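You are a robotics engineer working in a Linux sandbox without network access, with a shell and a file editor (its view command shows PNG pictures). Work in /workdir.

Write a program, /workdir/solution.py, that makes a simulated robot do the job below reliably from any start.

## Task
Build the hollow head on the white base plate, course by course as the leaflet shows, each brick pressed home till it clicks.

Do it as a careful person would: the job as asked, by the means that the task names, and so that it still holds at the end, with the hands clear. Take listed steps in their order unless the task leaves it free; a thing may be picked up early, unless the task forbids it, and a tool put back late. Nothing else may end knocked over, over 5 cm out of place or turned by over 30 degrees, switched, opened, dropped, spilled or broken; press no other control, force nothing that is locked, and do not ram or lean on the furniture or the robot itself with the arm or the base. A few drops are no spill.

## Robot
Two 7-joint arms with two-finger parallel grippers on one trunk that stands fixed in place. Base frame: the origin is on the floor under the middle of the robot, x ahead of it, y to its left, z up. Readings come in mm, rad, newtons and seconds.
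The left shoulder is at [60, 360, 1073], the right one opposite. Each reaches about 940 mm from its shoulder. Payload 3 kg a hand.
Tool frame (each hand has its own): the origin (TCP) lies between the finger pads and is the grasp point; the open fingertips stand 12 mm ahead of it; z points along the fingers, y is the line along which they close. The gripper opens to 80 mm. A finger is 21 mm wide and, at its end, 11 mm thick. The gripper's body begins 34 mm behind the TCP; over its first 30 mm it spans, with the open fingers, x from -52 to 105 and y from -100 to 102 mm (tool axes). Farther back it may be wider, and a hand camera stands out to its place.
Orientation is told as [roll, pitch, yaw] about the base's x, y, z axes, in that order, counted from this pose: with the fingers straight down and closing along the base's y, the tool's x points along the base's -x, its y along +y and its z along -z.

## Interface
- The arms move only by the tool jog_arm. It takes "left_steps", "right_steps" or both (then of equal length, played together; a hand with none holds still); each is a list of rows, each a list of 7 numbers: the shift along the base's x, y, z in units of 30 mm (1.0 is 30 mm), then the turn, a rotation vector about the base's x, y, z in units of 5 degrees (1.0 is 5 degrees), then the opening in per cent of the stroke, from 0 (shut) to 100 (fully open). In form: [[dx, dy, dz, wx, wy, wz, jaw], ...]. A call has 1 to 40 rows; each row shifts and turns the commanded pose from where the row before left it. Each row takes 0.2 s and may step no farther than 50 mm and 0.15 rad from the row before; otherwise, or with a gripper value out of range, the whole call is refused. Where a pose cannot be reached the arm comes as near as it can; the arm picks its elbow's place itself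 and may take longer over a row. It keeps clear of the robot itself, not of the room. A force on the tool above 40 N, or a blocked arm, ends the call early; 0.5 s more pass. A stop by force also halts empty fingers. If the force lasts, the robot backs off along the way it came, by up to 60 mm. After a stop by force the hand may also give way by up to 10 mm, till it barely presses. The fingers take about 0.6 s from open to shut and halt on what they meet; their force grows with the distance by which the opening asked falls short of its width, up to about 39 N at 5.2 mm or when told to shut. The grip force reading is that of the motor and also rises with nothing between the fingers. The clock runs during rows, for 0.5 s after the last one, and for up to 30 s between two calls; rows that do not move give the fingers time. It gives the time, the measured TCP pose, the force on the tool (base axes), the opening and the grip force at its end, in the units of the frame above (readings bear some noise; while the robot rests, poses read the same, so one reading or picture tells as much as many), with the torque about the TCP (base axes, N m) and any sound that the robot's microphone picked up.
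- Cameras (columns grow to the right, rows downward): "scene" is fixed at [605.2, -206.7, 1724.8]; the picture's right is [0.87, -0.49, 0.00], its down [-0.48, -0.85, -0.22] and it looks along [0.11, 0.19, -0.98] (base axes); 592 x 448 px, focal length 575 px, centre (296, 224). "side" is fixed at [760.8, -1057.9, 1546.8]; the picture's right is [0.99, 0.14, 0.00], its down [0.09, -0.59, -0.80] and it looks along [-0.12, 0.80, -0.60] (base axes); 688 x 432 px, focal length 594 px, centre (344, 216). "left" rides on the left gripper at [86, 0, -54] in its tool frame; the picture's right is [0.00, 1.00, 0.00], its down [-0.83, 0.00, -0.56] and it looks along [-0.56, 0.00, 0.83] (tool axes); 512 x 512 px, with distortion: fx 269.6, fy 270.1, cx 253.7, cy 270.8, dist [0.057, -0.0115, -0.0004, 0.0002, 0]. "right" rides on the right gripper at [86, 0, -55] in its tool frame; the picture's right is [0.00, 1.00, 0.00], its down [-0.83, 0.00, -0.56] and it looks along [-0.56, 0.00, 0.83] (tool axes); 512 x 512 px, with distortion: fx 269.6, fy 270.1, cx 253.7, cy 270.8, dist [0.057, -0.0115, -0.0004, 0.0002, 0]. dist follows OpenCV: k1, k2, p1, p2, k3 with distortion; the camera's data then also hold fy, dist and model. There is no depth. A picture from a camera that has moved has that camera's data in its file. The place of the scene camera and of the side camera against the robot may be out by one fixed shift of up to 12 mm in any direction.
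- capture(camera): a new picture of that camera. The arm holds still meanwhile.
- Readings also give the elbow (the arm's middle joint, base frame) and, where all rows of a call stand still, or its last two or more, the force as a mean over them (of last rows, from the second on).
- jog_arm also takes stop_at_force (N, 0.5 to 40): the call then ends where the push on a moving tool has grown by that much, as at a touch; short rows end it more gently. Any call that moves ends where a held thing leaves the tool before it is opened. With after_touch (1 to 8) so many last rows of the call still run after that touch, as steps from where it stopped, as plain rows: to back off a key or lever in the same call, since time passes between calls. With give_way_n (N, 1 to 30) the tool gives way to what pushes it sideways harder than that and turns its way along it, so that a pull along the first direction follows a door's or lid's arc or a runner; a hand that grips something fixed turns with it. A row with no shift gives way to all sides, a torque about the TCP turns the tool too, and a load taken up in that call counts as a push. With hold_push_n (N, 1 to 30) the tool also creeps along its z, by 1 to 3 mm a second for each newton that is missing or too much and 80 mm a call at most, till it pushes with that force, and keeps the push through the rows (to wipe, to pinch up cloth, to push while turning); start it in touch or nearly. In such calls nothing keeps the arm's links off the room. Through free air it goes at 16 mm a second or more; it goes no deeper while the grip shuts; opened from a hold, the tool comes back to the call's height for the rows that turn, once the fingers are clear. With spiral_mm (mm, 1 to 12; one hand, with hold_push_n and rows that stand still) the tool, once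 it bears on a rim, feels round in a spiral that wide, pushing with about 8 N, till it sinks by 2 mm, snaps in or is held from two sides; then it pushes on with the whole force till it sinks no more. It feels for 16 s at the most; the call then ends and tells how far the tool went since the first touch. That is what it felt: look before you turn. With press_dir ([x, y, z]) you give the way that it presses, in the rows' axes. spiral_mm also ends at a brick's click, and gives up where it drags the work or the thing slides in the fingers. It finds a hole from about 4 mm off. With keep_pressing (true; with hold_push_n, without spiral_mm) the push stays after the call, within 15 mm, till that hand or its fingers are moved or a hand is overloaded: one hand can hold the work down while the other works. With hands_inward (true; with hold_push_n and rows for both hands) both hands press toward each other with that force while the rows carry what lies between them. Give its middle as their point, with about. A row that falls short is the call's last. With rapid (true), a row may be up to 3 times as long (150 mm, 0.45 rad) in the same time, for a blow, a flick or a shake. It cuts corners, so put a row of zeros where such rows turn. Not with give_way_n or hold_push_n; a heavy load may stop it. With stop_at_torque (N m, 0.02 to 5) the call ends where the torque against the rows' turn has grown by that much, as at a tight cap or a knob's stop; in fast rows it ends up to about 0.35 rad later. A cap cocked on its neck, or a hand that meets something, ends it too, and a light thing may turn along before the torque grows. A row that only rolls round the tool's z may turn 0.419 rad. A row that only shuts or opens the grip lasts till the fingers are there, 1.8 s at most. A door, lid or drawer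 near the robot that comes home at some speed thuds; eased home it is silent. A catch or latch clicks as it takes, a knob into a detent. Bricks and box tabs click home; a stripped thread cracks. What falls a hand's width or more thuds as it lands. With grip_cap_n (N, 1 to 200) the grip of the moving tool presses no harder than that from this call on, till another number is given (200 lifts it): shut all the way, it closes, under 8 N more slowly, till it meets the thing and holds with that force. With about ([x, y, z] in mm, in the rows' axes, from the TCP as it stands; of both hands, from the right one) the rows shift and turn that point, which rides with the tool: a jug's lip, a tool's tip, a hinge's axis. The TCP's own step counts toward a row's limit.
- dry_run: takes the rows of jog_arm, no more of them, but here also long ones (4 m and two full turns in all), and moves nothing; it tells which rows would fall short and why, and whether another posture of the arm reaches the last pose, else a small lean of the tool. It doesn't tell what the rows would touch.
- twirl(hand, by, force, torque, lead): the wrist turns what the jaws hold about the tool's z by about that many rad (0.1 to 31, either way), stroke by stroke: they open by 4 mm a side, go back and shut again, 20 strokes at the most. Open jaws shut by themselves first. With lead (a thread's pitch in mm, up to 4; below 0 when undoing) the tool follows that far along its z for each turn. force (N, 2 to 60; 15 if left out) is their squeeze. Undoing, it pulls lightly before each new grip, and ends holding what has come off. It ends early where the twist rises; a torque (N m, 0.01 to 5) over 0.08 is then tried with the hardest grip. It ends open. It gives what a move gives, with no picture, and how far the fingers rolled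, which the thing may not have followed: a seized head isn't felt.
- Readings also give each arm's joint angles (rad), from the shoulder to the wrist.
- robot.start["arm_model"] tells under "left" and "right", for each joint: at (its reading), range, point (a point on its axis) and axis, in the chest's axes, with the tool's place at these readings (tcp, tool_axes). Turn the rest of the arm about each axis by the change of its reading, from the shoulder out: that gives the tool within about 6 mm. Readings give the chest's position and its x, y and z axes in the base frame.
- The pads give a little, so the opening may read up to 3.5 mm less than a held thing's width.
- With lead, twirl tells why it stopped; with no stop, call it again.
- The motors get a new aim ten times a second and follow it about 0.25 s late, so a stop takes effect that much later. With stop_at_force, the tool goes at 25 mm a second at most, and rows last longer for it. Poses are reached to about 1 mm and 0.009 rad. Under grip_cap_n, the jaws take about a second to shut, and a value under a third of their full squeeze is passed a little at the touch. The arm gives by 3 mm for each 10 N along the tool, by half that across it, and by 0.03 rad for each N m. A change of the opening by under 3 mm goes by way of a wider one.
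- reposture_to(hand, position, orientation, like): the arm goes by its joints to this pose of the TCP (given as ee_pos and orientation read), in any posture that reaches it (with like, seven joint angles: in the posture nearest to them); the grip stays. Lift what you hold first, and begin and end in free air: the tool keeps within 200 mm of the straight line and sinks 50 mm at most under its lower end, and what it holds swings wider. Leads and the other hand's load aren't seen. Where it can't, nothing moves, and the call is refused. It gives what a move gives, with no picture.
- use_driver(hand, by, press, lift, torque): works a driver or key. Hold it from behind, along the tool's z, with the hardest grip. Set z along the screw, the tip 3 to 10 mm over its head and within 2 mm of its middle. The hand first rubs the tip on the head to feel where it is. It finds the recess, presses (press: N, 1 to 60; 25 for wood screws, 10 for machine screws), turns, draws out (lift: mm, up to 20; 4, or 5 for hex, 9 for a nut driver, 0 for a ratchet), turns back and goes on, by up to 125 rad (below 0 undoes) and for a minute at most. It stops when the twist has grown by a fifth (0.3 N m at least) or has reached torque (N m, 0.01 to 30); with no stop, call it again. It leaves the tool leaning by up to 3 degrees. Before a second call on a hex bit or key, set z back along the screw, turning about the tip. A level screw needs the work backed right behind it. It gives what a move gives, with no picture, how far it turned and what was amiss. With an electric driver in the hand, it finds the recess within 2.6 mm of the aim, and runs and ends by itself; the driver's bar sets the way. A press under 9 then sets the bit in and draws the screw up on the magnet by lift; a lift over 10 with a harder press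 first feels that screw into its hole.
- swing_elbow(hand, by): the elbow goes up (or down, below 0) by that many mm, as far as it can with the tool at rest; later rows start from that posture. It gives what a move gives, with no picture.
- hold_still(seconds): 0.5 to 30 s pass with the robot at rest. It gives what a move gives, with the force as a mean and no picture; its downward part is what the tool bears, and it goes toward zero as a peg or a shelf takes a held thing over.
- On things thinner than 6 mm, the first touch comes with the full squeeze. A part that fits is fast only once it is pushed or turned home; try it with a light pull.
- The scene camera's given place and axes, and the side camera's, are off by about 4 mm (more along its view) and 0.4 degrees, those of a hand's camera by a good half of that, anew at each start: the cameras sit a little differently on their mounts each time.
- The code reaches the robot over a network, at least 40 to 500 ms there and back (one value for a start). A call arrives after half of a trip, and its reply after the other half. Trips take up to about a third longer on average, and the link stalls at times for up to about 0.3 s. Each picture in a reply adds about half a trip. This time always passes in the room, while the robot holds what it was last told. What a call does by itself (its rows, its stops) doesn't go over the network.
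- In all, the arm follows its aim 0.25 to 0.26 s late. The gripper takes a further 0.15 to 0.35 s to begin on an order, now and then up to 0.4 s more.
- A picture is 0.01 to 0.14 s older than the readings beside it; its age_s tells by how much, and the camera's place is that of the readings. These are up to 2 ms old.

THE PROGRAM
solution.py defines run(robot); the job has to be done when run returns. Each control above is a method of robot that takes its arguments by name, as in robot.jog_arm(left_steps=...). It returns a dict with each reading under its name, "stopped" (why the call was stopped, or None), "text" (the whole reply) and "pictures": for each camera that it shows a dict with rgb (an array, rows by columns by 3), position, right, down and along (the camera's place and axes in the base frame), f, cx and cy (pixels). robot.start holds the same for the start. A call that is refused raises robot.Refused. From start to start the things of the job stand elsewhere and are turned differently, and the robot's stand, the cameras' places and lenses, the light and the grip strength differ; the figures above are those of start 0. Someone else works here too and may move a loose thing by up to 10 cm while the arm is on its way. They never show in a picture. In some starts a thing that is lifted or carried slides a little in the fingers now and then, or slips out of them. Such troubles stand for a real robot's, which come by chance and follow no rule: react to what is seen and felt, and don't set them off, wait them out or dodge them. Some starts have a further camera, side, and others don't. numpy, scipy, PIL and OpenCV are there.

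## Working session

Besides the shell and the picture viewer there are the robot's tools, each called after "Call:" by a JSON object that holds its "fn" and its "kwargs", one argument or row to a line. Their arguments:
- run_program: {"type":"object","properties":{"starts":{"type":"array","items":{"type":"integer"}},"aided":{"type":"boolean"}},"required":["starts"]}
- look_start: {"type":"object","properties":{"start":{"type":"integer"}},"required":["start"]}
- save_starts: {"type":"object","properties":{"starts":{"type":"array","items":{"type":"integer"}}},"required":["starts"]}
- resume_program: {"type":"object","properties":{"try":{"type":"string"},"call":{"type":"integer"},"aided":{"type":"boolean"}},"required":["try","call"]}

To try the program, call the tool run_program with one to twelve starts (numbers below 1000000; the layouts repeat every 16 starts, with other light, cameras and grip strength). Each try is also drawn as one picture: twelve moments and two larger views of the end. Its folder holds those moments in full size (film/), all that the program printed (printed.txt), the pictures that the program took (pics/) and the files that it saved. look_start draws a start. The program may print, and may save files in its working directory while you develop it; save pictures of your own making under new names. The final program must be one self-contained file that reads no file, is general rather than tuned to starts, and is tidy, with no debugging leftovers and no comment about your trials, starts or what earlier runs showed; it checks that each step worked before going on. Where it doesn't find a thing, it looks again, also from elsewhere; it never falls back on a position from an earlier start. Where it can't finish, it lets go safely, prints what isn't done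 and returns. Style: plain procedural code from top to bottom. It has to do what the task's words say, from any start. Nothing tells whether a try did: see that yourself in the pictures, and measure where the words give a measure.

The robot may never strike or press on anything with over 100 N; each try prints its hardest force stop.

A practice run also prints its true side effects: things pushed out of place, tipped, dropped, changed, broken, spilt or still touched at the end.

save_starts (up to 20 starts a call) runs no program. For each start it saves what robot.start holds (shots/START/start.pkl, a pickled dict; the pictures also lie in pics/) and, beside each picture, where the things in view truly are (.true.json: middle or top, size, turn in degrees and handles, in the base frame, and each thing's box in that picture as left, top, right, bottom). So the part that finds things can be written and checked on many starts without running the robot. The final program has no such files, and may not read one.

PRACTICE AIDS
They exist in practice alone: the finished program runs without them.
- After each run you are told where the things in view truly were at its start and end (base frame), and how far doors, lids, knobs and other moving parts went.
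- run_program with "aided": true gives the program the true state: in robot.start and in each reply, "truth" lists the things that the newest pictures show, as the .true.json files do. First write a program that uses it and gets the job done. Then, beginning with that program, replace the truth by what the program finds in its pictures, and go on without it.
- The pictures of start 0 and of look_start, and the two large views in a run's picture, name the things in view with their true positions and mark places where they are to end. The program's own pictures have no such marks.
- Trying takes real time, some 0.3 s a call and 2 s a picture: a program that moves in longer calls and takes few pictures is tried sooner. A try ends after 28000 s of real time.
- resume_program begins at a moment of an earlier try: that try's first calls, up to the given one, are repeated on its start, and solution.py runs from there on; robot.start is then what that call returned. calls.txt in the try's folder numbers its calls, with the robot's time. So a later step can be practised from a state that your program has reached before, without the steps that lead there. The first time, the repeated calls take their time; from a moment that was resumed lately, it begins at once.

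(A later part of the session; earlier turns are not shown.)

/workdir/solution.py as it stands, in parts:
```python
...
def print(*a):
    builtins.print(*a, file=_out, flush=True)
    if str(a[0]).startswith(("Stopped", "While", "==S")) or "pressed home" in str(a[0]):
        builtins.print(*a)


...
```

Call:
{"fn": "run_program", "kwargs": {
  "starts": [6]
}}

```text
start 6: the program ran to its end; ended at 341 s after 218 calls; force stops 0; side effects: none; picture: runs/008_start6/film.png
truly, at the start (base frame, mm): white base plate middle [552.0, -12.0, 742.0], turned 1.0 degrees; black two-by-four brick middle [647.0, -246.0, 746.0], turned 56.0 degrees; yellow two-by-four brick middle [385.0, 182.0, 746.0], turned 166.0 degrees; black two-by-four brick middle [745.0, -191.0, 746.0], turned -1.0 degrees; black two-by-four brick middle [837.0, -224.0, 746.0], turned -129.0 degrees; black two-by-six brick middle [511.0, 155.0, 746.0], turned -119.0 degrees; black two-by-six brick middle [619.0, -182.0, 746.0], turned -47.0 degrees; black two-by-six brick middle [445.0, 158.0, 746.0], turned 33.0 degrees; black two-by-six brick middle [517.0, -171.0, 746.0], turned -44.0 degrees; black two-by-four brick middle [665.0, -121.0, 746.0], turned 16.0 degrees; black two-by-four brick middle [403.0, 3.0, 746.0], turned 112.0 degrees; black two-by-four brick middle [424.0, -62.0, 746.0], turned -20.0 degrees; yellow two-by-two brick middle [372.0, -29.0, 746.0], turned -41.0 degrees; black two-by-two brick middle [316.0, 36.0, 746.0], turned 154.0 degrees; yellow two-by-two brick middle [664.0, -50.0, 746.0], turned -11.0 degrees; black two-by-four brick middle [380.0, 68.0, 746.0], turned -49.0 degrees
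truly, at the end (base frame, mm): white base plate middle [609.0, 66.0, 742.0], turned 0.0 degrees; black two-by-four brick middle [647.0, -246.0, 746.0], turned 56.0 degrees; yellow two-by-four brick middle [599.0, -42.0, 746.0], turned 174.0 degrees; black two-by-four brick middle [745.0, -191.0, 746.0], turned -1.0 degrees; black two-by-four brick middle [837.0, -224.0, 746.0], turned -129.0 degrees; black two-by-six brick middle [511.0, 155.0, 746.0], turned -119.0 degrees; black two-by-six brick middle [619.0, -182.0, 746.0], turned -47.0 degrees; black two-by-six brick middle [445.0, 158.0, 746.0], turned 33.0 degrees; black two-by-six brick middle [517.0, -171.0, 746.0], turned -44.0 degrees; black two-by-four brick middle [665.0, -121.0, 746.0], turned 16.0 degrees; black two-by-four brick middle [403.0, 3.0, 746.0], turned 112.0 degrees; black two-by-four brick middle [424.0, -62.0, 746.0], turned -20.0 degrees; yellow two-by-two brick middle [372.0, -29.0, 746.0], turned -41.0 degrees; black two-by-two brick middle [316.0, 36.0, 746.0], turned 154.0 degrees; yellow two-by-two brick middle [664.0, -50.0, 746.0], turned -11.0 degrees; black two-by-four brick middle [380.0, 68.0, 746.0], turned -49.0 degrees
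Stopped: a yellow 2 x 4 brick would not click.
0 of 18 bricks are pressed home.
```

```bash
cd /workdir; sed -n '/== part 0/,$p' runs/008_start6/dbg.txt | cut -c1-160 | head -150
```

```text
== part 0 yellow 4 call 49 t 90.6 loose 18 11:01:17
  picture 51 left
  seen yellow 4 [384.9  181.94] 165.0 0.54 opening 34.0
   settled 1 [0.5  0.44 0.  ] [3.23 4.31 0.21]
  gripped 14.7 36.6 [ -0.92   0.92 -15.8 ]
  picture 57 left
   plate [ 0.17 -0.16  0.28] [-0.    0.   -0.56] [1.   1.   1.   1.   0.97] 692 0.15
  plate [610.64  65.34] 0.54 ends None
  picture 59 left
   plate [0.12 0.07 0.08] [ 0.   -0.   -0.34] [1.   1.   1.   0.33 1.  ] 622 0.17
  plate [610.75  65.42] 0.52 ends None
  put down at [599.81 -42.86 740.  ]
  picture 65 left
  seen yellow 4 [599.17 -43.04] 171.0 0.38 opening 34.0
   settled 3 [ 0.17 -0.34 -0.2 ] [-4.94  0.78 -0.08]
  gripped 14.4 37.0 [  0.2   -0.29 -15.7 ]
  picture 73 left
   plate [-0.22 -0.24  0.39] [-0.    0.    0.48] [1.   1.   1.   1.   0.98] 700 0.16
  plate [610.53  65.18] 0.55 ends None
  picture 75 left
   plate [0.15 0.13 0.15] [-0.   -0.   -0.12] [1.   1.   1.   0.42 0.99] 621 0.17
  plate [610.68  65.31] 0.54 ends None
  put down at [599.81 -42.86 740.  ]
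  picture 81 left
  seen yellow 4 [599.92 -43.19] 171.8 0.38 opening 34.0
   settled 1 [-0.48  0.01  0.5 ] [-4.39 -2.39  4.02]
  gripped 14.6 36.9 [  0.08   0.56 -15.1 ]
  picture 87 left
   plate [-0.18  0.08  0.4 ] [-0.   -0.    0.77] [1.   1.   1.   1.   0.98] 700 0.16
  plate [610.5   65.38] 0.59 ends [0.07 0.65]
   settled 4 [0.25 0.08 0.2 ] [-3.01  0.97 -1.75]
    press [-0.31  0.18 -3.  ] [-0.75  0.22  1.7 ] [ 3.01 -0.97  1.75] [-0.35  0.47  3.04] -0.5
    press [-1.14  0.7  -6.  ] [-0.56  0.12  1.7 ] [ 1.03 -2.99  1.76] [-1.26  0.56  9.75] -1.4
    press [-2.11  1.24 -9.  ] [-0.56  0.12  1.7 ] [ 1.03 -2.99  1.76] [-0.52 -0.04 13.03] -0.4
    press [ -2.97   1.68 -12.  ] [-0.56  0.12  1.7 ] [ 0.06 -5.    1.76] [-0.3   0.1  18.16] -0.3
    press [ -3.79   2.15 -15.  ] [-0.65  0.22  1.7 ] [-1.91 -8.02  1.76] [ 2.26  0.39 22.51] 1.8
    press [ -4.23   2.66 -18.  ] [-0.65  0.12  1.6 ] [ -1.87 -12.02   1.76] [-0.8   0.39 28.72] -0.9
    press [ -5.13   3.17 -21.  ] [-0.65  0.12  1.5 ] [ -4.81 -17.05   1.73] [-1.51  0.37 34.09] -1.5
    press [ -5.66   3.4  -22.16] [-0.65  0.12  1.4 ] [ -4.81 -17.05   1.73] [-2.86  0.78 36.24] -2.9
    eased [-1.25  0.73  1.69] [-0.36 -0.54  0.89]
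  picture 105 left
   plate [-0.2   0.16  0.16] [-0.    0.   -2.44] [1.   1.   1.   1.   0.97] 695 0.16
  plate [610.3   65.54] 0.45 ends [ 0.38 -0.01]
   settled 5 [ 0.02 -0.36  0.1 ] [ 3.99  1.04 -3.21]
    press [-0.31  0.18 -3.  ] [0.37 0.06 1.4 ] [-3.97 -3.04  4.2 ] [-0.68  0.47  4.02] -0.8
    press [-1.19  0.7  -6.  ] [0.27 0.06 1.4 ] [-2.91 -8.03  6.2 ] [-1.    2.23  9.65] -2.0
    press [-2.12  1.49 -9.  ] [0.17 0.06 1.2 ] [ -4.85 -15.05   4.18] [-0.45  1.63 16.09] -1.2
    press [ -2.97   2.18 -12.  ] [0.17 0.06 1.2 ] [ -6.85 -15.07   4.17] [-1.45  0.26 21.63] -1.4
    press [ -3.97   2.67 -15.  ] [0.17 0.06 1.2 ] [ -8.83 -17.09   4.15] [-0.31 -0.03 24.57] -0.3
    press [ -4.79   3.12 -18.  ] [0.17 0.06 1.2 ] [ -8.83 -17.09   4.15] [-1.96  2.62 31.08] -3.0
    press [ -5.7    3.86 -20.37] [0.17 0.06 1.2 ] [-12.83 -17.13   4.13] [ 1.54  0.49 33.15] 1.1
    press [ -5.87   4.17 -21.91] [0.17 0.16 1.2 ] [-12.81 -19.13   4.11] [-1.78  0.46 37.37] -1.8
    eased [-0.32  0.46  1.4 ] [ 0.08 -0.17  0.9 ]
  put down at [599.81 -42.86 740.  ]
  picture 128 left
  seen yellow 4 [600.69 -43.12] 174.0 0.52 opening 34.0
   settled 0 [ 0.69  0.18 -0.3 ] [-3.98  0.43  5.28]
  gripped 14.7 37.0 [  0.56   0.18 -16.  ]
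  picture 133 left
   plate [-0.38  0.38  0.43] [-0.    0.    1.44] [1.   1.   1.   1.   0.98] 697 0.15
  plate [609.92  65.92] 0.53 ends None
  picture 135 left
   plate [0.07 0.06 0.  ] [-0.    0.    1.21] [1.   1.   0.81 0.42 1.  ] 618 0.17
  plate [609.99  65.98] 0.6 ends [0.02 0.62]
   settled 3 [0.34 0.08 0.  ] [-0.    0.   -5.54]
    press [-0.31  0.18 -3.  ] [-0.74  0.23  1.6 ] [ 0.   -0.    3.54] [-0.66  0.6   2.76] -0.9
    press [-1.19  0.72 -6.  ] [-0.74  0.23  1.6 ] [-2.   -0.02  3.54] [-0.64  0.32  7.53] -0.7
    press [-2.06  1.22 -9.  ] [-0.74  0.23  1.6 ] [-1.98 -2.02  3.54] [-0.67 -0.03 13.08] -0.6
    press [ -2.94   1.67 -12.  ] [-0.74  0.33  1.6 ] [-3.96 -3.05  3.54] [-0.47  0.32 18.13] -0.6
    press [ -3.79   2.17 -15.  ] [-0.74  0.23  1.5 ] [-2.91 -7.04  3.53] [-1.4   0.59 23.5 ] -1.5
    press [ -4.78   2.7  -18.  ] [-0.84  0.23  1.4 ] [ -4.84 -12.07   5.51] [-1.13  2.25 28.93] -2.1
    press [ -5.73   3.49 -21.  ] [-0.84  0.23  1.2 ] [ -8.76 -18.12   5.46] [ 1.25  0.63 32.99] 0.8
    press [ -5.96   3.83 -22.6 ] [-0.84  0.23  1.2 ] [ -8.75 -19.12   5.46] [-0.09  1.13 35.28] -0.6
    press [ -6.15   4.1  -23.29] [-0.74  0.33  0.5 ] [ -9.77 -19.12   3.45] [-1.55  0.   36.37] -1.3
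    eased [-0.64  0.03  1.5 ] [-0.2   0.24 -0.35]
  picture 153 left
   plate [-0.31 -0.07  0.21] [-0.  -0.  -0.8] [1.   1.   1.   1.   0.97] 691 0.15
  plate [609.67  65.91] 0.55 ends None
  picture 155 left
   plate [ 0.19 -0.11  0.18] [-0.    0.    0.33] [1.   1.   1.   0.33 0.98] 620 0.14
  plate [609.87  65.8 ] 0.57 ends [0.83 1.17]
  put down at [599.81 -42.86 740.  ]
  picture 161 left
  seen yellow 4 [598.56 -40.07] 172.5 0.5 opening 34.0
   settled 1 [ 0.36  0.23 -0.2 ] [ 0.   0.  -1.9]
  gripped 14.6 37.2 [  0.33   0.27 -15.7 ]
  picture 167 left
   plate [-0.16  0.41  0.15] [-0.    0.   -0.44] [1.   1.   1.   1.   0.98] 697 0.17
  plate [609.7   66.21] 0.55 ends None
  picture 169 left
   plate [ 0.29 -0.11  0.11] [-0.    0.   -1.25] [1.   1.   1.   0.33 1.  ] 622 0.15
  plate [610.   66.1] 0.48 ends [0.4  0.93]
  put down at [599.81 -42.86 740.  ]
  picture 175 left
  seen yellow 4 [602.05 -44.25] 171.7 0.47 opening 34.0
   settled 0 [0.45 0.85 0.2 ] [-0.29 -1.98  1.01]
  gripped 14.6 36.6 [  0.37   0.8  -15.2 ]
  picture 180 left
   plate [-0.1   0.23  0.37] [-0.   -0.    0.27] [1.   1.   1.   1.   0.98] 698 0.15
  plate [609.9   66.34] 0.49 ends [0.04 0.09]
   settled 2 [-0.07 -0.07  0.2 ] [ 2.98  2.03 -0.43]
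    press [-0.31  0.18 -3.  ] [-0.23  0.17  1.6 ] [-2.98 -2.03  0.43] [-0.49  0.53  3.23] -0.7
    press [-1.16  0.71 -6.  ] [-0.43  0.07  1.6 ] [-4.98 -2.04  0.44] [-0.71  2.16  9.47] -1.7
    press [-2.05  1.48 -9.  ] [-0.43  0.07  1.6 ] [-6.96 -4.06  0.43] [-1.86  1.1  14.9 ] -2.2
    press [ -3.11   2.1  -12.  ] [-0.53  0.07  1.6 ] [-8.93 -8.08  0.41] [ 0.22 -0.6  19.31] 0.5
    press [ -3.86   2.46 -15.  ] [-0.53  0.07  1.5 ] [-9.92 -9.09  0.41] [-0.51 -0.39 24.64] -0.2
    press [ -4.71   2.85 -18.  ] [-0.53  0.17  1.4 ] [-11.88 -14.1   -0.63] [-0.72 -0.46 30.08] -0.4
    press [ -5.54   3.2  -20.77] [-0.53  0.17  1.3 ] [-11.84 -19.1   -0.66] [-0.23  1.21 35.09] -0.8
    press [ -5.77   3.49 -21.53] [-0.53  0.07  1.3 ] [-11.84 -19.1   -0.66] [-0.18  1.17 35.06] -0.7
    press [ -6.     3.78 -22.31] [-0.53  0.07  1.3 ] [-13.82 -20.12   0.32] [-2.1   0.25 37.44] -1.9
    eased [-0.54 -0.83  1.6 ] [-0.49  0.76  2.72]
  picture 197 left
   plate [ 0.  -1.4  0.1] [-0.   -0.    0.09] [1.   1.   1.   1.   0.99] 701 0.16
  plate [609.91  64.93] 0.5 ends [0.63 0.19]
   settled 4 [-0.07  0.33  0.2 ] [ 2.    0.02 -0.34]
    press [-0.31  0.18 -3.  ] [ 0.16 -0.53  1.7 ] [-4.96 -4.04  0.34] [ 0.84 -0.52  3.76] 1.0
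    press [-0.96  0.55 -6.  ] [ 0.06 -0.53  1.7 ] [-4.94 -6.05  1.33] [-0.97  0.23  7.58] -1.0
    press [-1.89  1.04 -9.  ] [-0.04 -0.53  1.6 ] [ -4.89 -11.05   2.32] [-1.41  0.67 12.98] -1.6
    press [ -2.88   1.59 -12.  ] [-0.04 -0.53  1.5 ] [ -5.86 -15.06   1.31] [-2.09  0.85 18.49] -2.2
    press [ -3.97   2.17 -15.  ] [-0.03 -0.53  1.4 ] [ -6.88 -14.06   0.3 ] [ 0.68 -1.19 22.51] 1.2
    press [ -4.64   2.45 -18.  ] [-0.03 -0.53  1.4 ] [ -8.87 -14.08   1.29] [-0.89  1.87 28.98] -1.7
    press [ -5.56   3.18 -21.  ] [-0.03 -0.53  1.3 ] [ -9.85 -16.09   1.28] [ 1.34  0.28 33.15] 1.0
    press [ -5.76   3.45 -22.54] [-0.13 -0.53  1.3 ] [-11.8  -20.12   2.24] [ 2.15 -0.31 36.43] 2.0
    eased [-0.83  0.18  2.3 ] [-0.24 -0.26  0.04]
  put down at [599.81 -42.86 740.  ]
Stopped: a yellow 2 x 4 brick would not click.
Not done: step 2, yellow 2 x 4 brick.
Not done: step 2, black 2 x 4 brick.
Not done: step 3, black 2 x 4 brick.
Not done: step 3, black 2 x 4 brick.
Not done: step 4, black 2 x 6 brick.
Not done: step 4, black 2 x 6 brick.
Not done: step 5, black 2 x 6 brick.
Not done: step 5, black 2 x 6 brick.
Not done: step 6, black 2 x 4 brick.
Not done: step 6, black 2 x 4 brick.
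Not done: step 6, black 2 x 4 brick.
Not done: step 7, yellow 2 x 2 brick.
Not done: step 7, yellow 2 x 2 brick.
Not done: step 7, black 2 x 2 brick.
Not done: step 8, black 2 x 4 brick.
Not done: step 8, black 2 x 4 brick.
Not done: step 9, yellow 2 x 3 brick.
Not done: step 9, yellow 2 x 3 brick.
0 of 18 bricks are pressed home.
```

```bash
cd /workdir; sed -n 86,96p runs/008_start6/calls.txt; cat > dev/xb.py <<'E'
import numpy as np
from scipy.spatial.transform import Rotation as Rot
np.set_printoptions(linewidth=220,suppress=True,precision=2)
G={}
def jog(rows,tag='',**kw):
    h=G['h'];r=G['robot'].jog_arm(**{h+'_steps':[[float(x) for x in list(np.array(q[:3])/30)+list(np.degrees(q[3:6])/5)+[G['jaw']]] for q in rows]},**kw);G['r']=r
    if tag: print(tag,np.array(r[h+'_ee_pos'])-G['p'],(np.array(r[h+'_orientation'])-G['o'])*1e3,np.array(r.get(h+'_mean force',r[h+'_ft_force'])),r[h+'_ft_torque'],r[h+'_opening'],r['stopped'] or '',r.get('heard',''))
    return r
Z=[0]*6
def begin(robot,h,shift=(0,0,0)):
    G.update(robot=robot,h=h,jaw=0,r=robot.start,p=np.array(robot.start[h+'_ee_pos'])+shift,o=np.array(robot.start[h+'_orientation']));print(G['p'],G['o'])
E
cat dev/xb.py - > solution.py <<'E'
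def run(robot):
    begin(robot,'left',(.25,.08,-2.8))
    for f in (4,8,14,20,25,30,30):
        r=jog([Z]*8,'push %d'%f,hold_push_n=f)
        if r.get('heard'): return
    r=jog([Z]*8,'spiral',hold_push_n=30,spiral_mm=3);print(r['text'][:600])
E
```

```text
86 147.9 s jog_arm
87 148.0 s capture
88 149.5 s jog_arm
89 152.3 s jog_arm
90 153.3 s jog_arm
91 154.2 s jog_arm
92 155.2 s jog_arm
93 156.2 s jog_arm
94 157.8 s jog_arm
95 159.3 s jog_arm
96 160.9 s jog_arm
```

Call:
{"fn": "resume_program", "kwargs": {
  "try": "008_start6",
  "call": 93
}}

```text
start 6: the program ran to its end; ended at 166 s after 5 calls; force stops 0; side effects: brickhead is still touched; picture: runs/009_start6/film.png
truly, at the start (base frame, mm): white base plate middle [552.0, -12.0, 742.0], turned 1.0 degrees; black two-by-four brick middle [647.0, -246.0, 746.0], turned 56.0 degrees; yellow two-by-four brick middle [385.0, 182.0, 746.0], turned 166.0 degrees; black two-by-four brick middle [745.0, -191.0, 746.0], turned -1.0 degrees; black two-by-four brick middle [837.0, -224.0, 746.0], turned -129.0 degrees; black two-by-six brick middle [511.0, 155.0, 746.0], turned -119.0 degrees; black two-by-six brick middle [619.0, -182.0, 746.0], turned -47.0 degrees; black two-by-six brick middle [445.0, 158.0, 746.0], turned 33.0 degrees; black two-by-six brick middle [517.0, -171.0, 746.0], turned -44.0 degrees; black two-by-four brick middle [665.0, -121.0, 746.0], turned 16.0 degrees; black two-by-four brick middle [403.0, 3.0, 746.0], turned 112.0 degrees; black two-by-four brick middle [424.0, -62.0, 746.0], turned -20.0 degrees; yellow two-by-two brick middle [372.0, -29.0, 746.0], turned -41.0 degrees; black two-by-two brick middle [316.0, 36.0, 746.0], turned 154.0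 degrees; yellow two-by-two brick middle [664.0, -50.0, 746.0], turned -11.0 degrees; black two-by-four brick middle [380.0, 68.0, 746.0], turned -49.0 degrees
truly, at the end (base frame, mm): white base plate middle [613.0, 64.0, 742.0], turned 1.0 degrees; black two-by-four brick middle [647.0, -246.0, 746.0], turned 56.0 degrees; yellow two-by-four brick middle [613.0, 40.0, 749.0], turned -179.0 degrees; black two-by-four brick middle [745.0, -191.0, 746.0], turned -1.0 degrees; black two-by-four brick middle [837.0, -224.0, 746.0], turned -129.0 degrees; black two-by-six brick middle [511.0, 155.0, 746.0], turned -119.0 degrees; black two-by-six brick middle [619.0, -182.0, 746.0], turned -47.0 degrees; black two-by-six brick middle [445.0, 158.0, 746.0], turned 33.0 degrees; black two-by-six brick middle [517.0, -171.0, 746.0], turned -44.0 degrees; black two-by-four brick middle [665.0, -121.0, 746.0], turned 16.0 degrees; black two-by-four brick middle [403.0, 3.0, 746.0], turned 112.0 degrees; black two-by-four brick middle [424.0, -62.0, 746.0], turned -20.0 degrees; yellow two-by-two brick middle [372.0, -29.0, 746.0], turned -41.0 degrees; black two-by-two brick middle [316.0, 36.0, 746.0], turned 154.0 degrees; yellow two-by-two brick middle [664.0, -50.0, 746.0], turned -11.0 degrees; black two-by-four brick middle [380.0, 68.0, 746.0], turned -49.0 degrees
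[610.25  41.98 758.2 ] [0.   0.   0.01]
push 4 [ 0.95 -0.98  1.6 ] [-2.  0.  0.] [-0.85  0.45  3.75] [0.05, 0.09, -0.01] 14.7  
push 8 [ 0.95 -0.98  1.6 ] [-2. -2.  0.] [-1.28  0.57  7.66] [0.02, 0.11, -0.04] 14.7  
push 14 [ 1.15 -1.08  1.6 ] [-2. -2.  0.] [-3.19  1.86 13.57] [0.03, 0.19, 0.0] 14.7  
push 20 [ 1.85 -1.18  1.6 ] [-2. -2.  0.] [-4.48  2.62 19.64] [0.08, 0.21, 0.02] 14.7  
push 25 [ 2.55 -1.68 -0.3 ] [-6. -7.  0.] [-5.14  2.58 23.42] [0.14, -0.07, -0.04] 14.7  click
```

```bash
cd /workdir; cat >> dev/xb.py <<'E'
def here():
    r=G['r'];h=G['h'];return np.r_[np.array(r[h+'_ee_pos'])-G['p'],np.array(r[h+'_orientation'])-G['o']]
def settle(t,tol=.25):
    for i in range(14):
        e=np.r_[t,0,0,0]-here()
        if np.linalg.norm(e[:2])<tol and abs(e[2])<.6: break
        jog([e*.7,Z])
    print('settled',i,here()*[1,1,1,1e3,1e3,1e3])
def press(most,rot=0,lean=.3,sh=(60,360),dz=2.):
    out=G['p'][:2]-sh;out/=np.linalg.norm(out);F=np.zeros(3);gone=np.zeros(6);h=G['h']
    while F[2]<most-1.5 and gone[2]>-30:
        d=min(dz,.4*(most-F[2]))
        s=np.r_[-lean*d*out*(1 if F[2]>1.5 else .4)+.15*F[:2],-d,-rot*here()[3:]]
        r=jog([s/2,s/2,Z,Z,Z],'  p');gone+=s;F=np.array(r[h+'_mean force'])
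        if r.get('heard') or r['stopped']: break
    print('gone',gone*[1,1,1,1e3,1e3,1e3])
    return gone,r.get('heard')
E
cat dev/xb.py - > solution.py <<'E'
def run(robot):
    begin(robot,'left',(.25,.08,-2.8))
    press(37,1)
E
```

```text
(no output)
```

Call:
{"fn": "resume_program", "kwargs": {
  "try": "008_start6",
  "call": 93
}}

```text
start 6: the program ran to its end; ended at 173 s after 11 calls; force stops 0; side effects: brickhead is still touched; picture: runs/010_start6/film.png
truly, at the start (base frame, mm): white base plate middle [552.0, -12.0, 742.0], turned 1.0 degrees; black two-by-four brick middle [647.0, -246.0, 746.0], turned 56.0 degrees; yellow two-by-four brick middle [385.0, 182.0, 746.0], turned 166.0 degrees; black two-by-four brick middle [745.0, -191.0, 746.0], turned -1.0 degrees; black two-by-four brick middle [837.0, -224.0, 746.0], turned -129.0 degrees; black two-by-six brick middle [511.0, 155.0, 746.0], turned -119.0 degrees; black two-by-six brick middle [619.0, -182.0, 746.0], turned -47.0 degrees; black two-by-six brick middle [445.0, 158.0, 746.0], turned 33.0 degrees; black two-by-six brick middle [517.0, -171.0, 746.0], turned -44.0 degrees; black two-by-four brick middle [665.0, -121.0, 746.0], turned 16.0 degrees; black two-by-four brick middle [403.0, 3.0, 746.0], turned 112.0 degrees; black two-by-four brick middle [424.0, -62.0, 746.0], turned -20.0 degrees; yellow two-by-two brick middle [372.0, -29.0, 746.0], turned -41.0 degrees; black two-by-two brick middle [316.0, 36.0, 746.0], turned 154.0 degrees; yellow two-by-two brick middle [664.0, -50.0, 746.0], turned -11.0 degrees; black two-by-four brick middle [380.0, 68.0, 746.0], turned -49.0 degrees
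truly, at the end (base frame, mm): white base plate middle [611.0, 66.0, 742.0], turned 1.0 degrees; black two-by-four brick middle [647.0, -246.0, 746.0], turned 56.0 degrees; yellow two-by-four brick middle [610.0, 42.0, 750.0], turned -179.0 degrees; black two-by-four brick middle [745.0, -191.0, 746.0], turned -1.0 degrees; black two-by-four brick middle [837.0, -224.0, 746.0], turned -129.0 degrees; black two-by-six brick middle [619.0, -182.0, 746.0], turned -47.0 degrees; black two-by-six brick middle [445.0, 158.0, 746.0], turned 33.0 degrees; black two-by-six brick middle [517.0, -171.0, 746.0], turned -44.0 degrees; black two-by-four brick middle [665.0, -121.0, 746.0], turned 16.0 degrees; black two-by-four brick middle [403.0, 3.0, 746.0], turned 112.0 degrees; black two-by-four brick middle [424.0, -62.0, 746.0], turned -20.0 degrees; yellow two-by-two brick middle [372.0, -29.0, 746.0], turned -41.0 degrees; black two-by-two brick middle [316.0, 36.0, 746.0], turned 154.0 degrees; yellow two-by-two brick middle [664.0, -50.0, 746.0], turned -11.0 degrees; black two-by-four brick middle [380.0, 68.0, 746.0], turned -49.0 degrees; black two-by-four brick middle [272.0, 80.0, 746.0], turned 94.0 degrees
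[610.25  41.98 758.2 ] [0.   0.   0.01]
  p [ 0.25 -0.48  1.6 ] [0. 0. 0.] [-0.15  0.01  2.67] [0.04, 0.05, -0.01] 14.7  
  p [ 0.05 -0.38  1.6 ] [-2. -2.  0.] [ 0.83 -0.78  4.16] [-0.01, 0.04, -0.04] 14.7  
  p [ 0.05 -0.38  1.6 ] [-2. -2.  0.] [-0.34  0.37  8.11] [0.01, 0.07, 0.0] 14.7  
  p [ 0.15 -0.48  1.6 ] [0. 0. 0.] [-0.04 -0.28 11.39] [-0.02, -0.16, 0.03] 14.7  
  p [ 0.05 -0.48  1.5 ] [ 0. -2.  0.] [ 1.94  0.69 14.4 ] [0.01, 0.04, -0.02] 14.7  
  p [ 0.05 -0.48  1.5 ] [ 0. -2.  0.] [ 0.14 -0.31 16.69] [0.03, 0.09, -0.01] 14.7  
  p [ 0.05 -0.38  1.5 ] [-5.  0.  0.] [ 0.97  1.36 22.25] [0.11, 0.03, -0.02] 14.7  
  p [ 0.05 -0.48  1.5 ] [-1.  0.  0.] [-2.67  1.6  26.46] [0.06, 0.03, -0.02] 14.7  
  p [ 0.05 -0.48  1.5 ] [-1.  0. -2.] [-1.44  0.58 29.35] [0.01, -0.11, 0.0] 14.7  
  p [ 0.05 -0.48  1.4 ] [-3.  0. -2.] [-0.96 -0.27 32.75] [0.02, 0.05, 0.01] 14.7  
  p [ 0.05 -0.48  1.4 ] [-3. -3.  7.] [-0.16 -0.45 35.83] [-0.02, 0.05, -0.08] 14.7  
gone [ -5.58   3.52 -21.7   14.     8.     4.  ]
```

```bash
cd /workdir; cat dev/xb.py - > solution.py <<'E'
def run(robot):
    begin(robot,'left',(.25,.08,-2.8))
    for t in [(1,-1),(1,0),(0,1),(-1,0),(0,-1)]:
        settle((*t,2.6))
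        gone,c=press(30,1,dz=3)
        if c: return
        jog([-gone/3]*3+[Z],'up')
E
```

```text
(no output)
```

Call:
{"fn": "resume_program", "kwargs": {
  "try": "008_start6",
  "call": 93
}}

```text
start 6: the program ran to its end; ended at 166 s after 7 calls; force stops 0; side effects: brickhead is still touched; picture: runs/011_start6/film.png
truly, at the start (base frame, mm): white base plate middle [552.0, -12.0, 742.0], turned 1.0 degrees; black two-by-four brick middle [647.0, -246.0, 746.0], turned 56.0 degrees; yellow two-by-four brick middle [385.0, 182.0, 746.0], turned 166.0 degrees; black two-by-four brick middle [745.0, -191.0, 746.0], turned -1.0 degrees; black two-by-four brick middle [837.0, -224.0, 746.0], turned -129.0 degrees; black two-by-six brick middle [511.0, 155.0, 746.0], turned -119.0 degrees; black two-by-six brick middle [619.0, -182.0, 746.0], turned -47.0 degrees; black two-by-six brick middle [445.0, 158.0, 746.0], turned 33.0 degrees; black two-by-six brick middle [517.0, -171.0, 746.0], turned -44.0 degrees; black two-by-four brick middle [665.0, -121.0, 746.0], turned 16.0 degrees; black two-by-four brick middle [403.0, 3.0, 746.0], turned 112.0 degrees; black two-by-four brick middle [424.0, -62.0, 746.0], turned -20.0 degrees; yellow two-by-two brick middle [372.0, -29.0, 746.0], turned -41.0 degrees; black two-by-two brick middle [316.0, 36.0, 746.0], turned 154.0 degrees; yellow two-by-two brick middle [664.0, -50.0, 746.0], turned -11.0 degrees; black two-by-four brick middle [380.0, 68.0, 746.0], turned -49.0 degrees
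truly, at the end (base frame, mm): white base plate middle [611.0, 65.0, 742.0], turned 0.0 degrees; black two-by-four brick middle [647.0, -246.0, 746.0], turned 56.0 degrees; yellow two-by-four brick middle [611.0, 41.0, 749.0], turned -179.0 degrees; black two-by-four brick middle [745.0, -191.0, 746.0], turned -1.0 degrees; black two-by-four brick middle [837.0, -224.0, 746.0], turned -129.0 degrees; black two-by-six brick middle [619.0, -182.0, 746.0], turned -47.0 degrees; black two-by-six brick middle [445.0, 158.0, 746.0], turned 33.0 degrees; black two-by-six brick middle [517.0, -171.0, 746.0], turned -44.0 degrees; black two-by-four brick middle [665.0, -121.0, 746.0], turned 16.0 degrees; black two-by-four brick middle [403.0, 3.0, 746.0], turned 112.0 degrees; black two-by-four brick middle [424.0, -62.0, 746.0], turned -20.0 degrees; yellow two-by-two brick middle [372.0, -29.0, 746.0], turned -41.0 degrees; black two-by-two brick middle [316.0, 36.0, 746.0], turned 154.0 degrees; yellow two-by-two brick middle [664.0, -50.0, 746.0], turned -11.0 degrees; black two-by-four brick middle [380.0, 68.0, 746.0], turned -49.0 degrees; black two-by-four brick middle [272.0, 80.0, 746.0], turned 94.0 degrees
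[610.25  41.98 758.2 ] [0.   0.   0.01]
settled 1 [ 0.85 -0.98  2.9   0.    0.    0.  ]
  p [ 0.85 -0.98  1.2 ] [-2. -2.  0.] [-0.48  0.56  3.36] [0.03, 0.02, -0.03] 14.7  
  p [ 0.85 -0.98  1.2 ] [-2. -2.  0.] [-1.    0.6   7.72] [0.03, 0.03, 0.0] 14.7  
  p [ 0.85 -0.98  1.1 ] [0. 0. 0.] [-0.95  0.81 12.99] [0.02, 0.06, 0.0] 14.7  
  p [ 0.75 -0.98  1.  ] [-1. -5.  0.] [ 2.38  0.28 17.23] [0.01, 0.0, -0.01] 14.7  
  p [ 0.85 -0.88  0.8 ] [-7.  2.  0.] [ 1.56 -1.08 20.24] [0.0, 0.0, 0.05] 14.7  
  p [ 0.85 -0.98 -0.3 ] [2. 0. 0.] [ 0.92  1.36 25.06] [-0.03, 0.11, -0.03] 14.7  click
gone [ -3.98   2.61 -18.    12.     7.     0.  ]
```

```bash
cd /workdir/dev; ls -la; wc -l p*.py; cat mk.py; cat p1_head.py
```

```text
total 156
drwxr-xr-x 3 agent agent  4096 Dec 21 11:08 .
drwxr-xr-x 8 agent agent  4096 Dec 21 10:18 ..
-rw-r--r-- 1 agent agent  1106 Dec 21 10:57 lib.py
-rw-r--r-- 1 agent agent   573 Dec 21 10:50 mk.py
drwxr-xr-x 2 agent agent  4096 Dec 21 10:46 old
-rw-r--r-- 1 agent agent  5391 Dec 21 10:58 p1_head.py
-rw-r--r-- 1 agent agent 14584 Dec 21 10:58 p2_vision.py
-rw-r--r-- 1 agent agent  9028 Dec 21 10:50 p3_motion.py
-rw-r--r-- 1 agent agent  8109 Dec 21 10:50 p4_find.py
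-rw-r--r-- 1 agent agent 14839 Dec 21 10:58 p5_build.py
-rw-r--r-- 1 agent agent  1594 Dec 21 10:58 p9_dev.py
-rw-r--r-- 1 agent agent   882 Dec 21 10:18 rect_leaf.py
-rw-r--r-- 1 agent agent   726 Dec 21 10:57 show.py
-rw-r--r-- 1 agent agent  1081 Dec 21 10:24 t0.py
-rw-r--r-- 1 agent agent   776 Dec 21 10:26 t1.py
-rw-r--r-- 1 agent agent  1150 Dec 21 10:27 t2.py
-rw-r--r-- 1 agent agent  1050 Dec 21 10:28 t3.py
-rw-r--r-- 1 agent agent  1305 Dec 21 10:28 t4.py
-rw-r--r-- 1 agent agent  1638 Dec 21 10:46 t5.py
-rw-r--r-- 1 agent agent   856 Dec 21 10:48 t6.py
-rw-r--r-- 1 agent agent   397 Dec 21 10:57 t7.py
-rw-r--r-- 1 agent agent  1357 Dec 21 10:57 t8.py
-rw-r--r-- 1 agent agent   555 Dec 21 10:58 t9.py
-rw-r--r-- 1 agent agent  1216 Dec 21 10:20 truth.py
-rw-r--r-- 1 agent agent  3207 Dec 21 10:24 v0.py
-rw-r--r-- 1 agent agent  2073 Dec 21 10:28 v1.py
-rw-r--r-- 1 agent agent  2304 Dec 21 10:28 x0.py
-rw-r--r-- 1 agent agent   715 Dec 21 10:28 x1.py
-rw-r--r-- 1 agent agent  1577 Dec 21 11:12 xb.py
  140 p1_head.py
  260 p2_vision.py
  184 p3_motion.py
  171 p4_find.py
  307 p5_build.py
   52 p9_dev.py
 1114 total
import sys,re
# mk.py final | dev [limit] [state.pkl]
src=''.join(open(f'/workdir/dev/{p}.py').read() for p in('p1_head','p2_vision','p3_motion','p4_find','p5_build'))
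if sys.argv[1]=='final':
    src=''.join(l for l in src.splitlines(True) if '#DBG' not in l)
else:
    src+=open('/workdir/dev/p9_dev.py').read()
    src+=f"\n\nLIMIT = {sys.argv[2] if len(sys.argv)>2 else 99}\nRESUME = {open(sys.argv[3],'rb').read().hex() if len(sys.argv)>3 else ''!r}\n"
compile(src,'solution.py','exec')
open('/workdir/solution.py','w').write(src);print(len(src.splitlines()),'lines')
"""Builds the hollow brick head of the leaflet on the white base plate.

The arm nearer to the plate builds. It calibrates its camera on the plate, picks each brick,
measures brick and plate in one picture, sets the brick on its studs and presses till it clicks.
Bricks that it cannot take as they lie are first brought to a free spot by either arm.

Lengths are in mm and angles in rad. Poses are 4 x 4 matrices, in the base frame unless told
otherwise. A brick's origin is the middle of its underside, the plate's the middle of its top face.
A hand's origin is its TCP, with z back along the fingers, y across them and the camera toward -x.
"""
import itertools
from types import SimpleNamespace

import cv2
import numpy as np
from numpy.linalg import inv, norm
from scipy.ndimage import binary_fill_holes, gaussian_filter1d
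from scipy.optimize import least_squares
from scipy.spatial.transform import Rotation

PITCH, COURSE, STUD, STUD_RADIUS = 8.0, 9.6, 1.7, 2.4
PLATE_HALF, PLATE_THICK = np.array([55.9, 47.9]), 3.2
LEAFLET_WIDE, LEAFLET_HIGH, LEAFLET_LEAN = 420.0, 297.0, np.radians(60)
HANDS = ("left", "right")
FINGERTIP, STROKE = 12.0, 80.0
WRIST_BACK, WRIST_ASIDE, ARM_LONG, ARM_SHORT = 207.0, 88.0, 714.0, 205.0
WRIST_MIDDLE, WRIST_PLAY = {"left": -np.pi / 4, "right": np.pi / 4}, np.radians(150)
CRUISE = 75.0                       # height of the TCP over the table on the way
LOW_GRIP, HIGH_GRIP = 15.5, 18.6    # heights of the TCP over a held brick's underside
END_BLUR = 0.4                      # by which blur shortens each end of a held brick
CLOSE_GRAIN = 0.9                   # mm a pixel, up to which a brick counts as seen from close by

# The leaflet's steps: step, colour, length in studs, course, middle in studs from the plate's
# middle (x to the right, y to the back), direction in degrees, and how far from its middle in that
# direction the brick is gripped, so that the fingers miss the bricks beside it.
PLAN = [SimpleNamespace(**dict(zip(("step", "colour", "length", "course", "x", "y", "way", "grip"), row))) for row in (
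    (2, "yellow", 4, 0, 0, -3, 0, 0), (2, "black", 4, 0, 0, 3, 0, 0),
    (3, "black", 4, 0, -3, 0, 90, 0), (3, "black", 4, 0, 3, 0, 90, 0),
    (4, "black", 6, 1, -1, -3, 0, 6), (4, "black", 6, 1, 1, 3, 0, -6),
    (5, "black", 6, 1, -3, 1, 90, -8), (5, "black", 6, 1, 3, -1, 90, 8),
    (6, "black", 4, 2, 0, 3, 0, 0), (6, "black", 4, 2, -3, 0, 90, 0), (6, "black", 4, 2, 3, 0, 90, 0),
    (7, "yellow", 2, 2, -2, -3, 90, -4), (7, "yellow", 2, 2, 2, -3, 90, -4), (7, "black", 2, 2, 0, -3, 0, 0),
    (8, "black", 4, 3, 0, -3, 0, 0), (8, "black", 4, 3, 0, 3, 0, 0),
    (9, "yellow", 3, 3, -3.5, 0, 0, 0), (9, "yellow", 3, 3, 3.5, 0, 0, 0))]


class Trouble(Exception):
    """A step went wrong in a way that the program cannot mend."""


# ---------------------------------------------------------------- geometry

def pose(position=(0, 0, 0), turn=(0, 0, 0)):
    matrix = np.eye(4)
    matrix[:3, :3] = cv2.Rodrigues(np.array(turn, float))[0]
    matrix[:3, 3] = position
    return matrix


def level(x, y, z, yaw=0.0):
    return pose((x, y, z), (0, 0, yaw))


def raised(matrix, by):
    return pose((0, 0, by)) @ matrix


def twist(six):
    return pose(six[:3], six[3:6])


def turn_of(matrix):
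    return Rotation.from_matrix(matrix[:3, :3]).as_rotvec()


def yaw_of(matrix):
    return np.arctan2(-matrix[0, 1], matrix[1, 1])


def apart(first, second):
    return norm(first[:2, 3] - second[:2, 3])


def wrapped(angle, period=2 * np.pi):
    return (angle + period / 2) % period - period / 2


def put(matrix, points):
    return np.asarray(points, float) @ matrix[:3, :3].T + matrix[:3, 3]


def box(low, high):
    return np.array(list(itertools.product(*zip(low, high))), float)


def grid(*axes):
    return np.stack(np.meshgrid(*axes, indexing="ij"), -1).reshape(-1, len(axes)).astype(float)


def brick_half(length):
    return np.array([length * PITCH / 2 - 0.1, PITCH - 0.1])


def brick_corners(length):
    """Corners of the convex hull of a brick with its studs."""
    half = brick_half(length)
    return np.vstack([box((*-half, 0), (*half, COURSE)), box((*-half + 2.2, COURSE), (*half - 2.2, COURSE + STUD))])


def seat_of(part):
    """Where a part of the plan belongs, in the plate's frame."""
    return level(part.x * PITCH, part.y * PITCH, part.course * COURSE, np.radians(part.way))


def built_solids(parts, plate):
    return [put(plate @ seat_of(part), brick_corners(part.length)) for part in parts]


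def plate_solid(plate):
    return put(plate, box((*-PLATE_HALF, -PLATE_THICK), (*PLATE_HALF, STUD)))


def leaflet_solid(leaflet):
    back, up = LEAFLET_HIGH * np.cos(LEAFLET_LEAN), LEAFLET_HIGH * np.sin(LEAFLET_LEAN)
    section = [*np.linspace((-6, 0), (back - 6, up + 6), 8), (2 * back, 0)]
    return put(leaflet, [(x, y, z) for x in np.linspace(-1, 1, 15) * (LEAFLET_WIDE / 2 + 6) for y, z in section])


def finger_solids(opening):
    solids = []
    for side in (-1, 1):
        solids.append(box((-9, side * opening / 2, 1 - FINGERTIP), (9, side * (opening / 2 + 13), 6)))
        solids.append(box((-11, side * (opening / 2 + 3), 4), (11, side * (opening / 2 + 28), 40)))
    return solids


HAND_BODY = np.vstack([grid(np.linspace(-36, 52, 8), np.linspace(-102, 102, 17), (34, 110)),
                       grid(np.linspace(-105, -48, 6), np.linspace(-28, 28, 5), (34, 110))])
```

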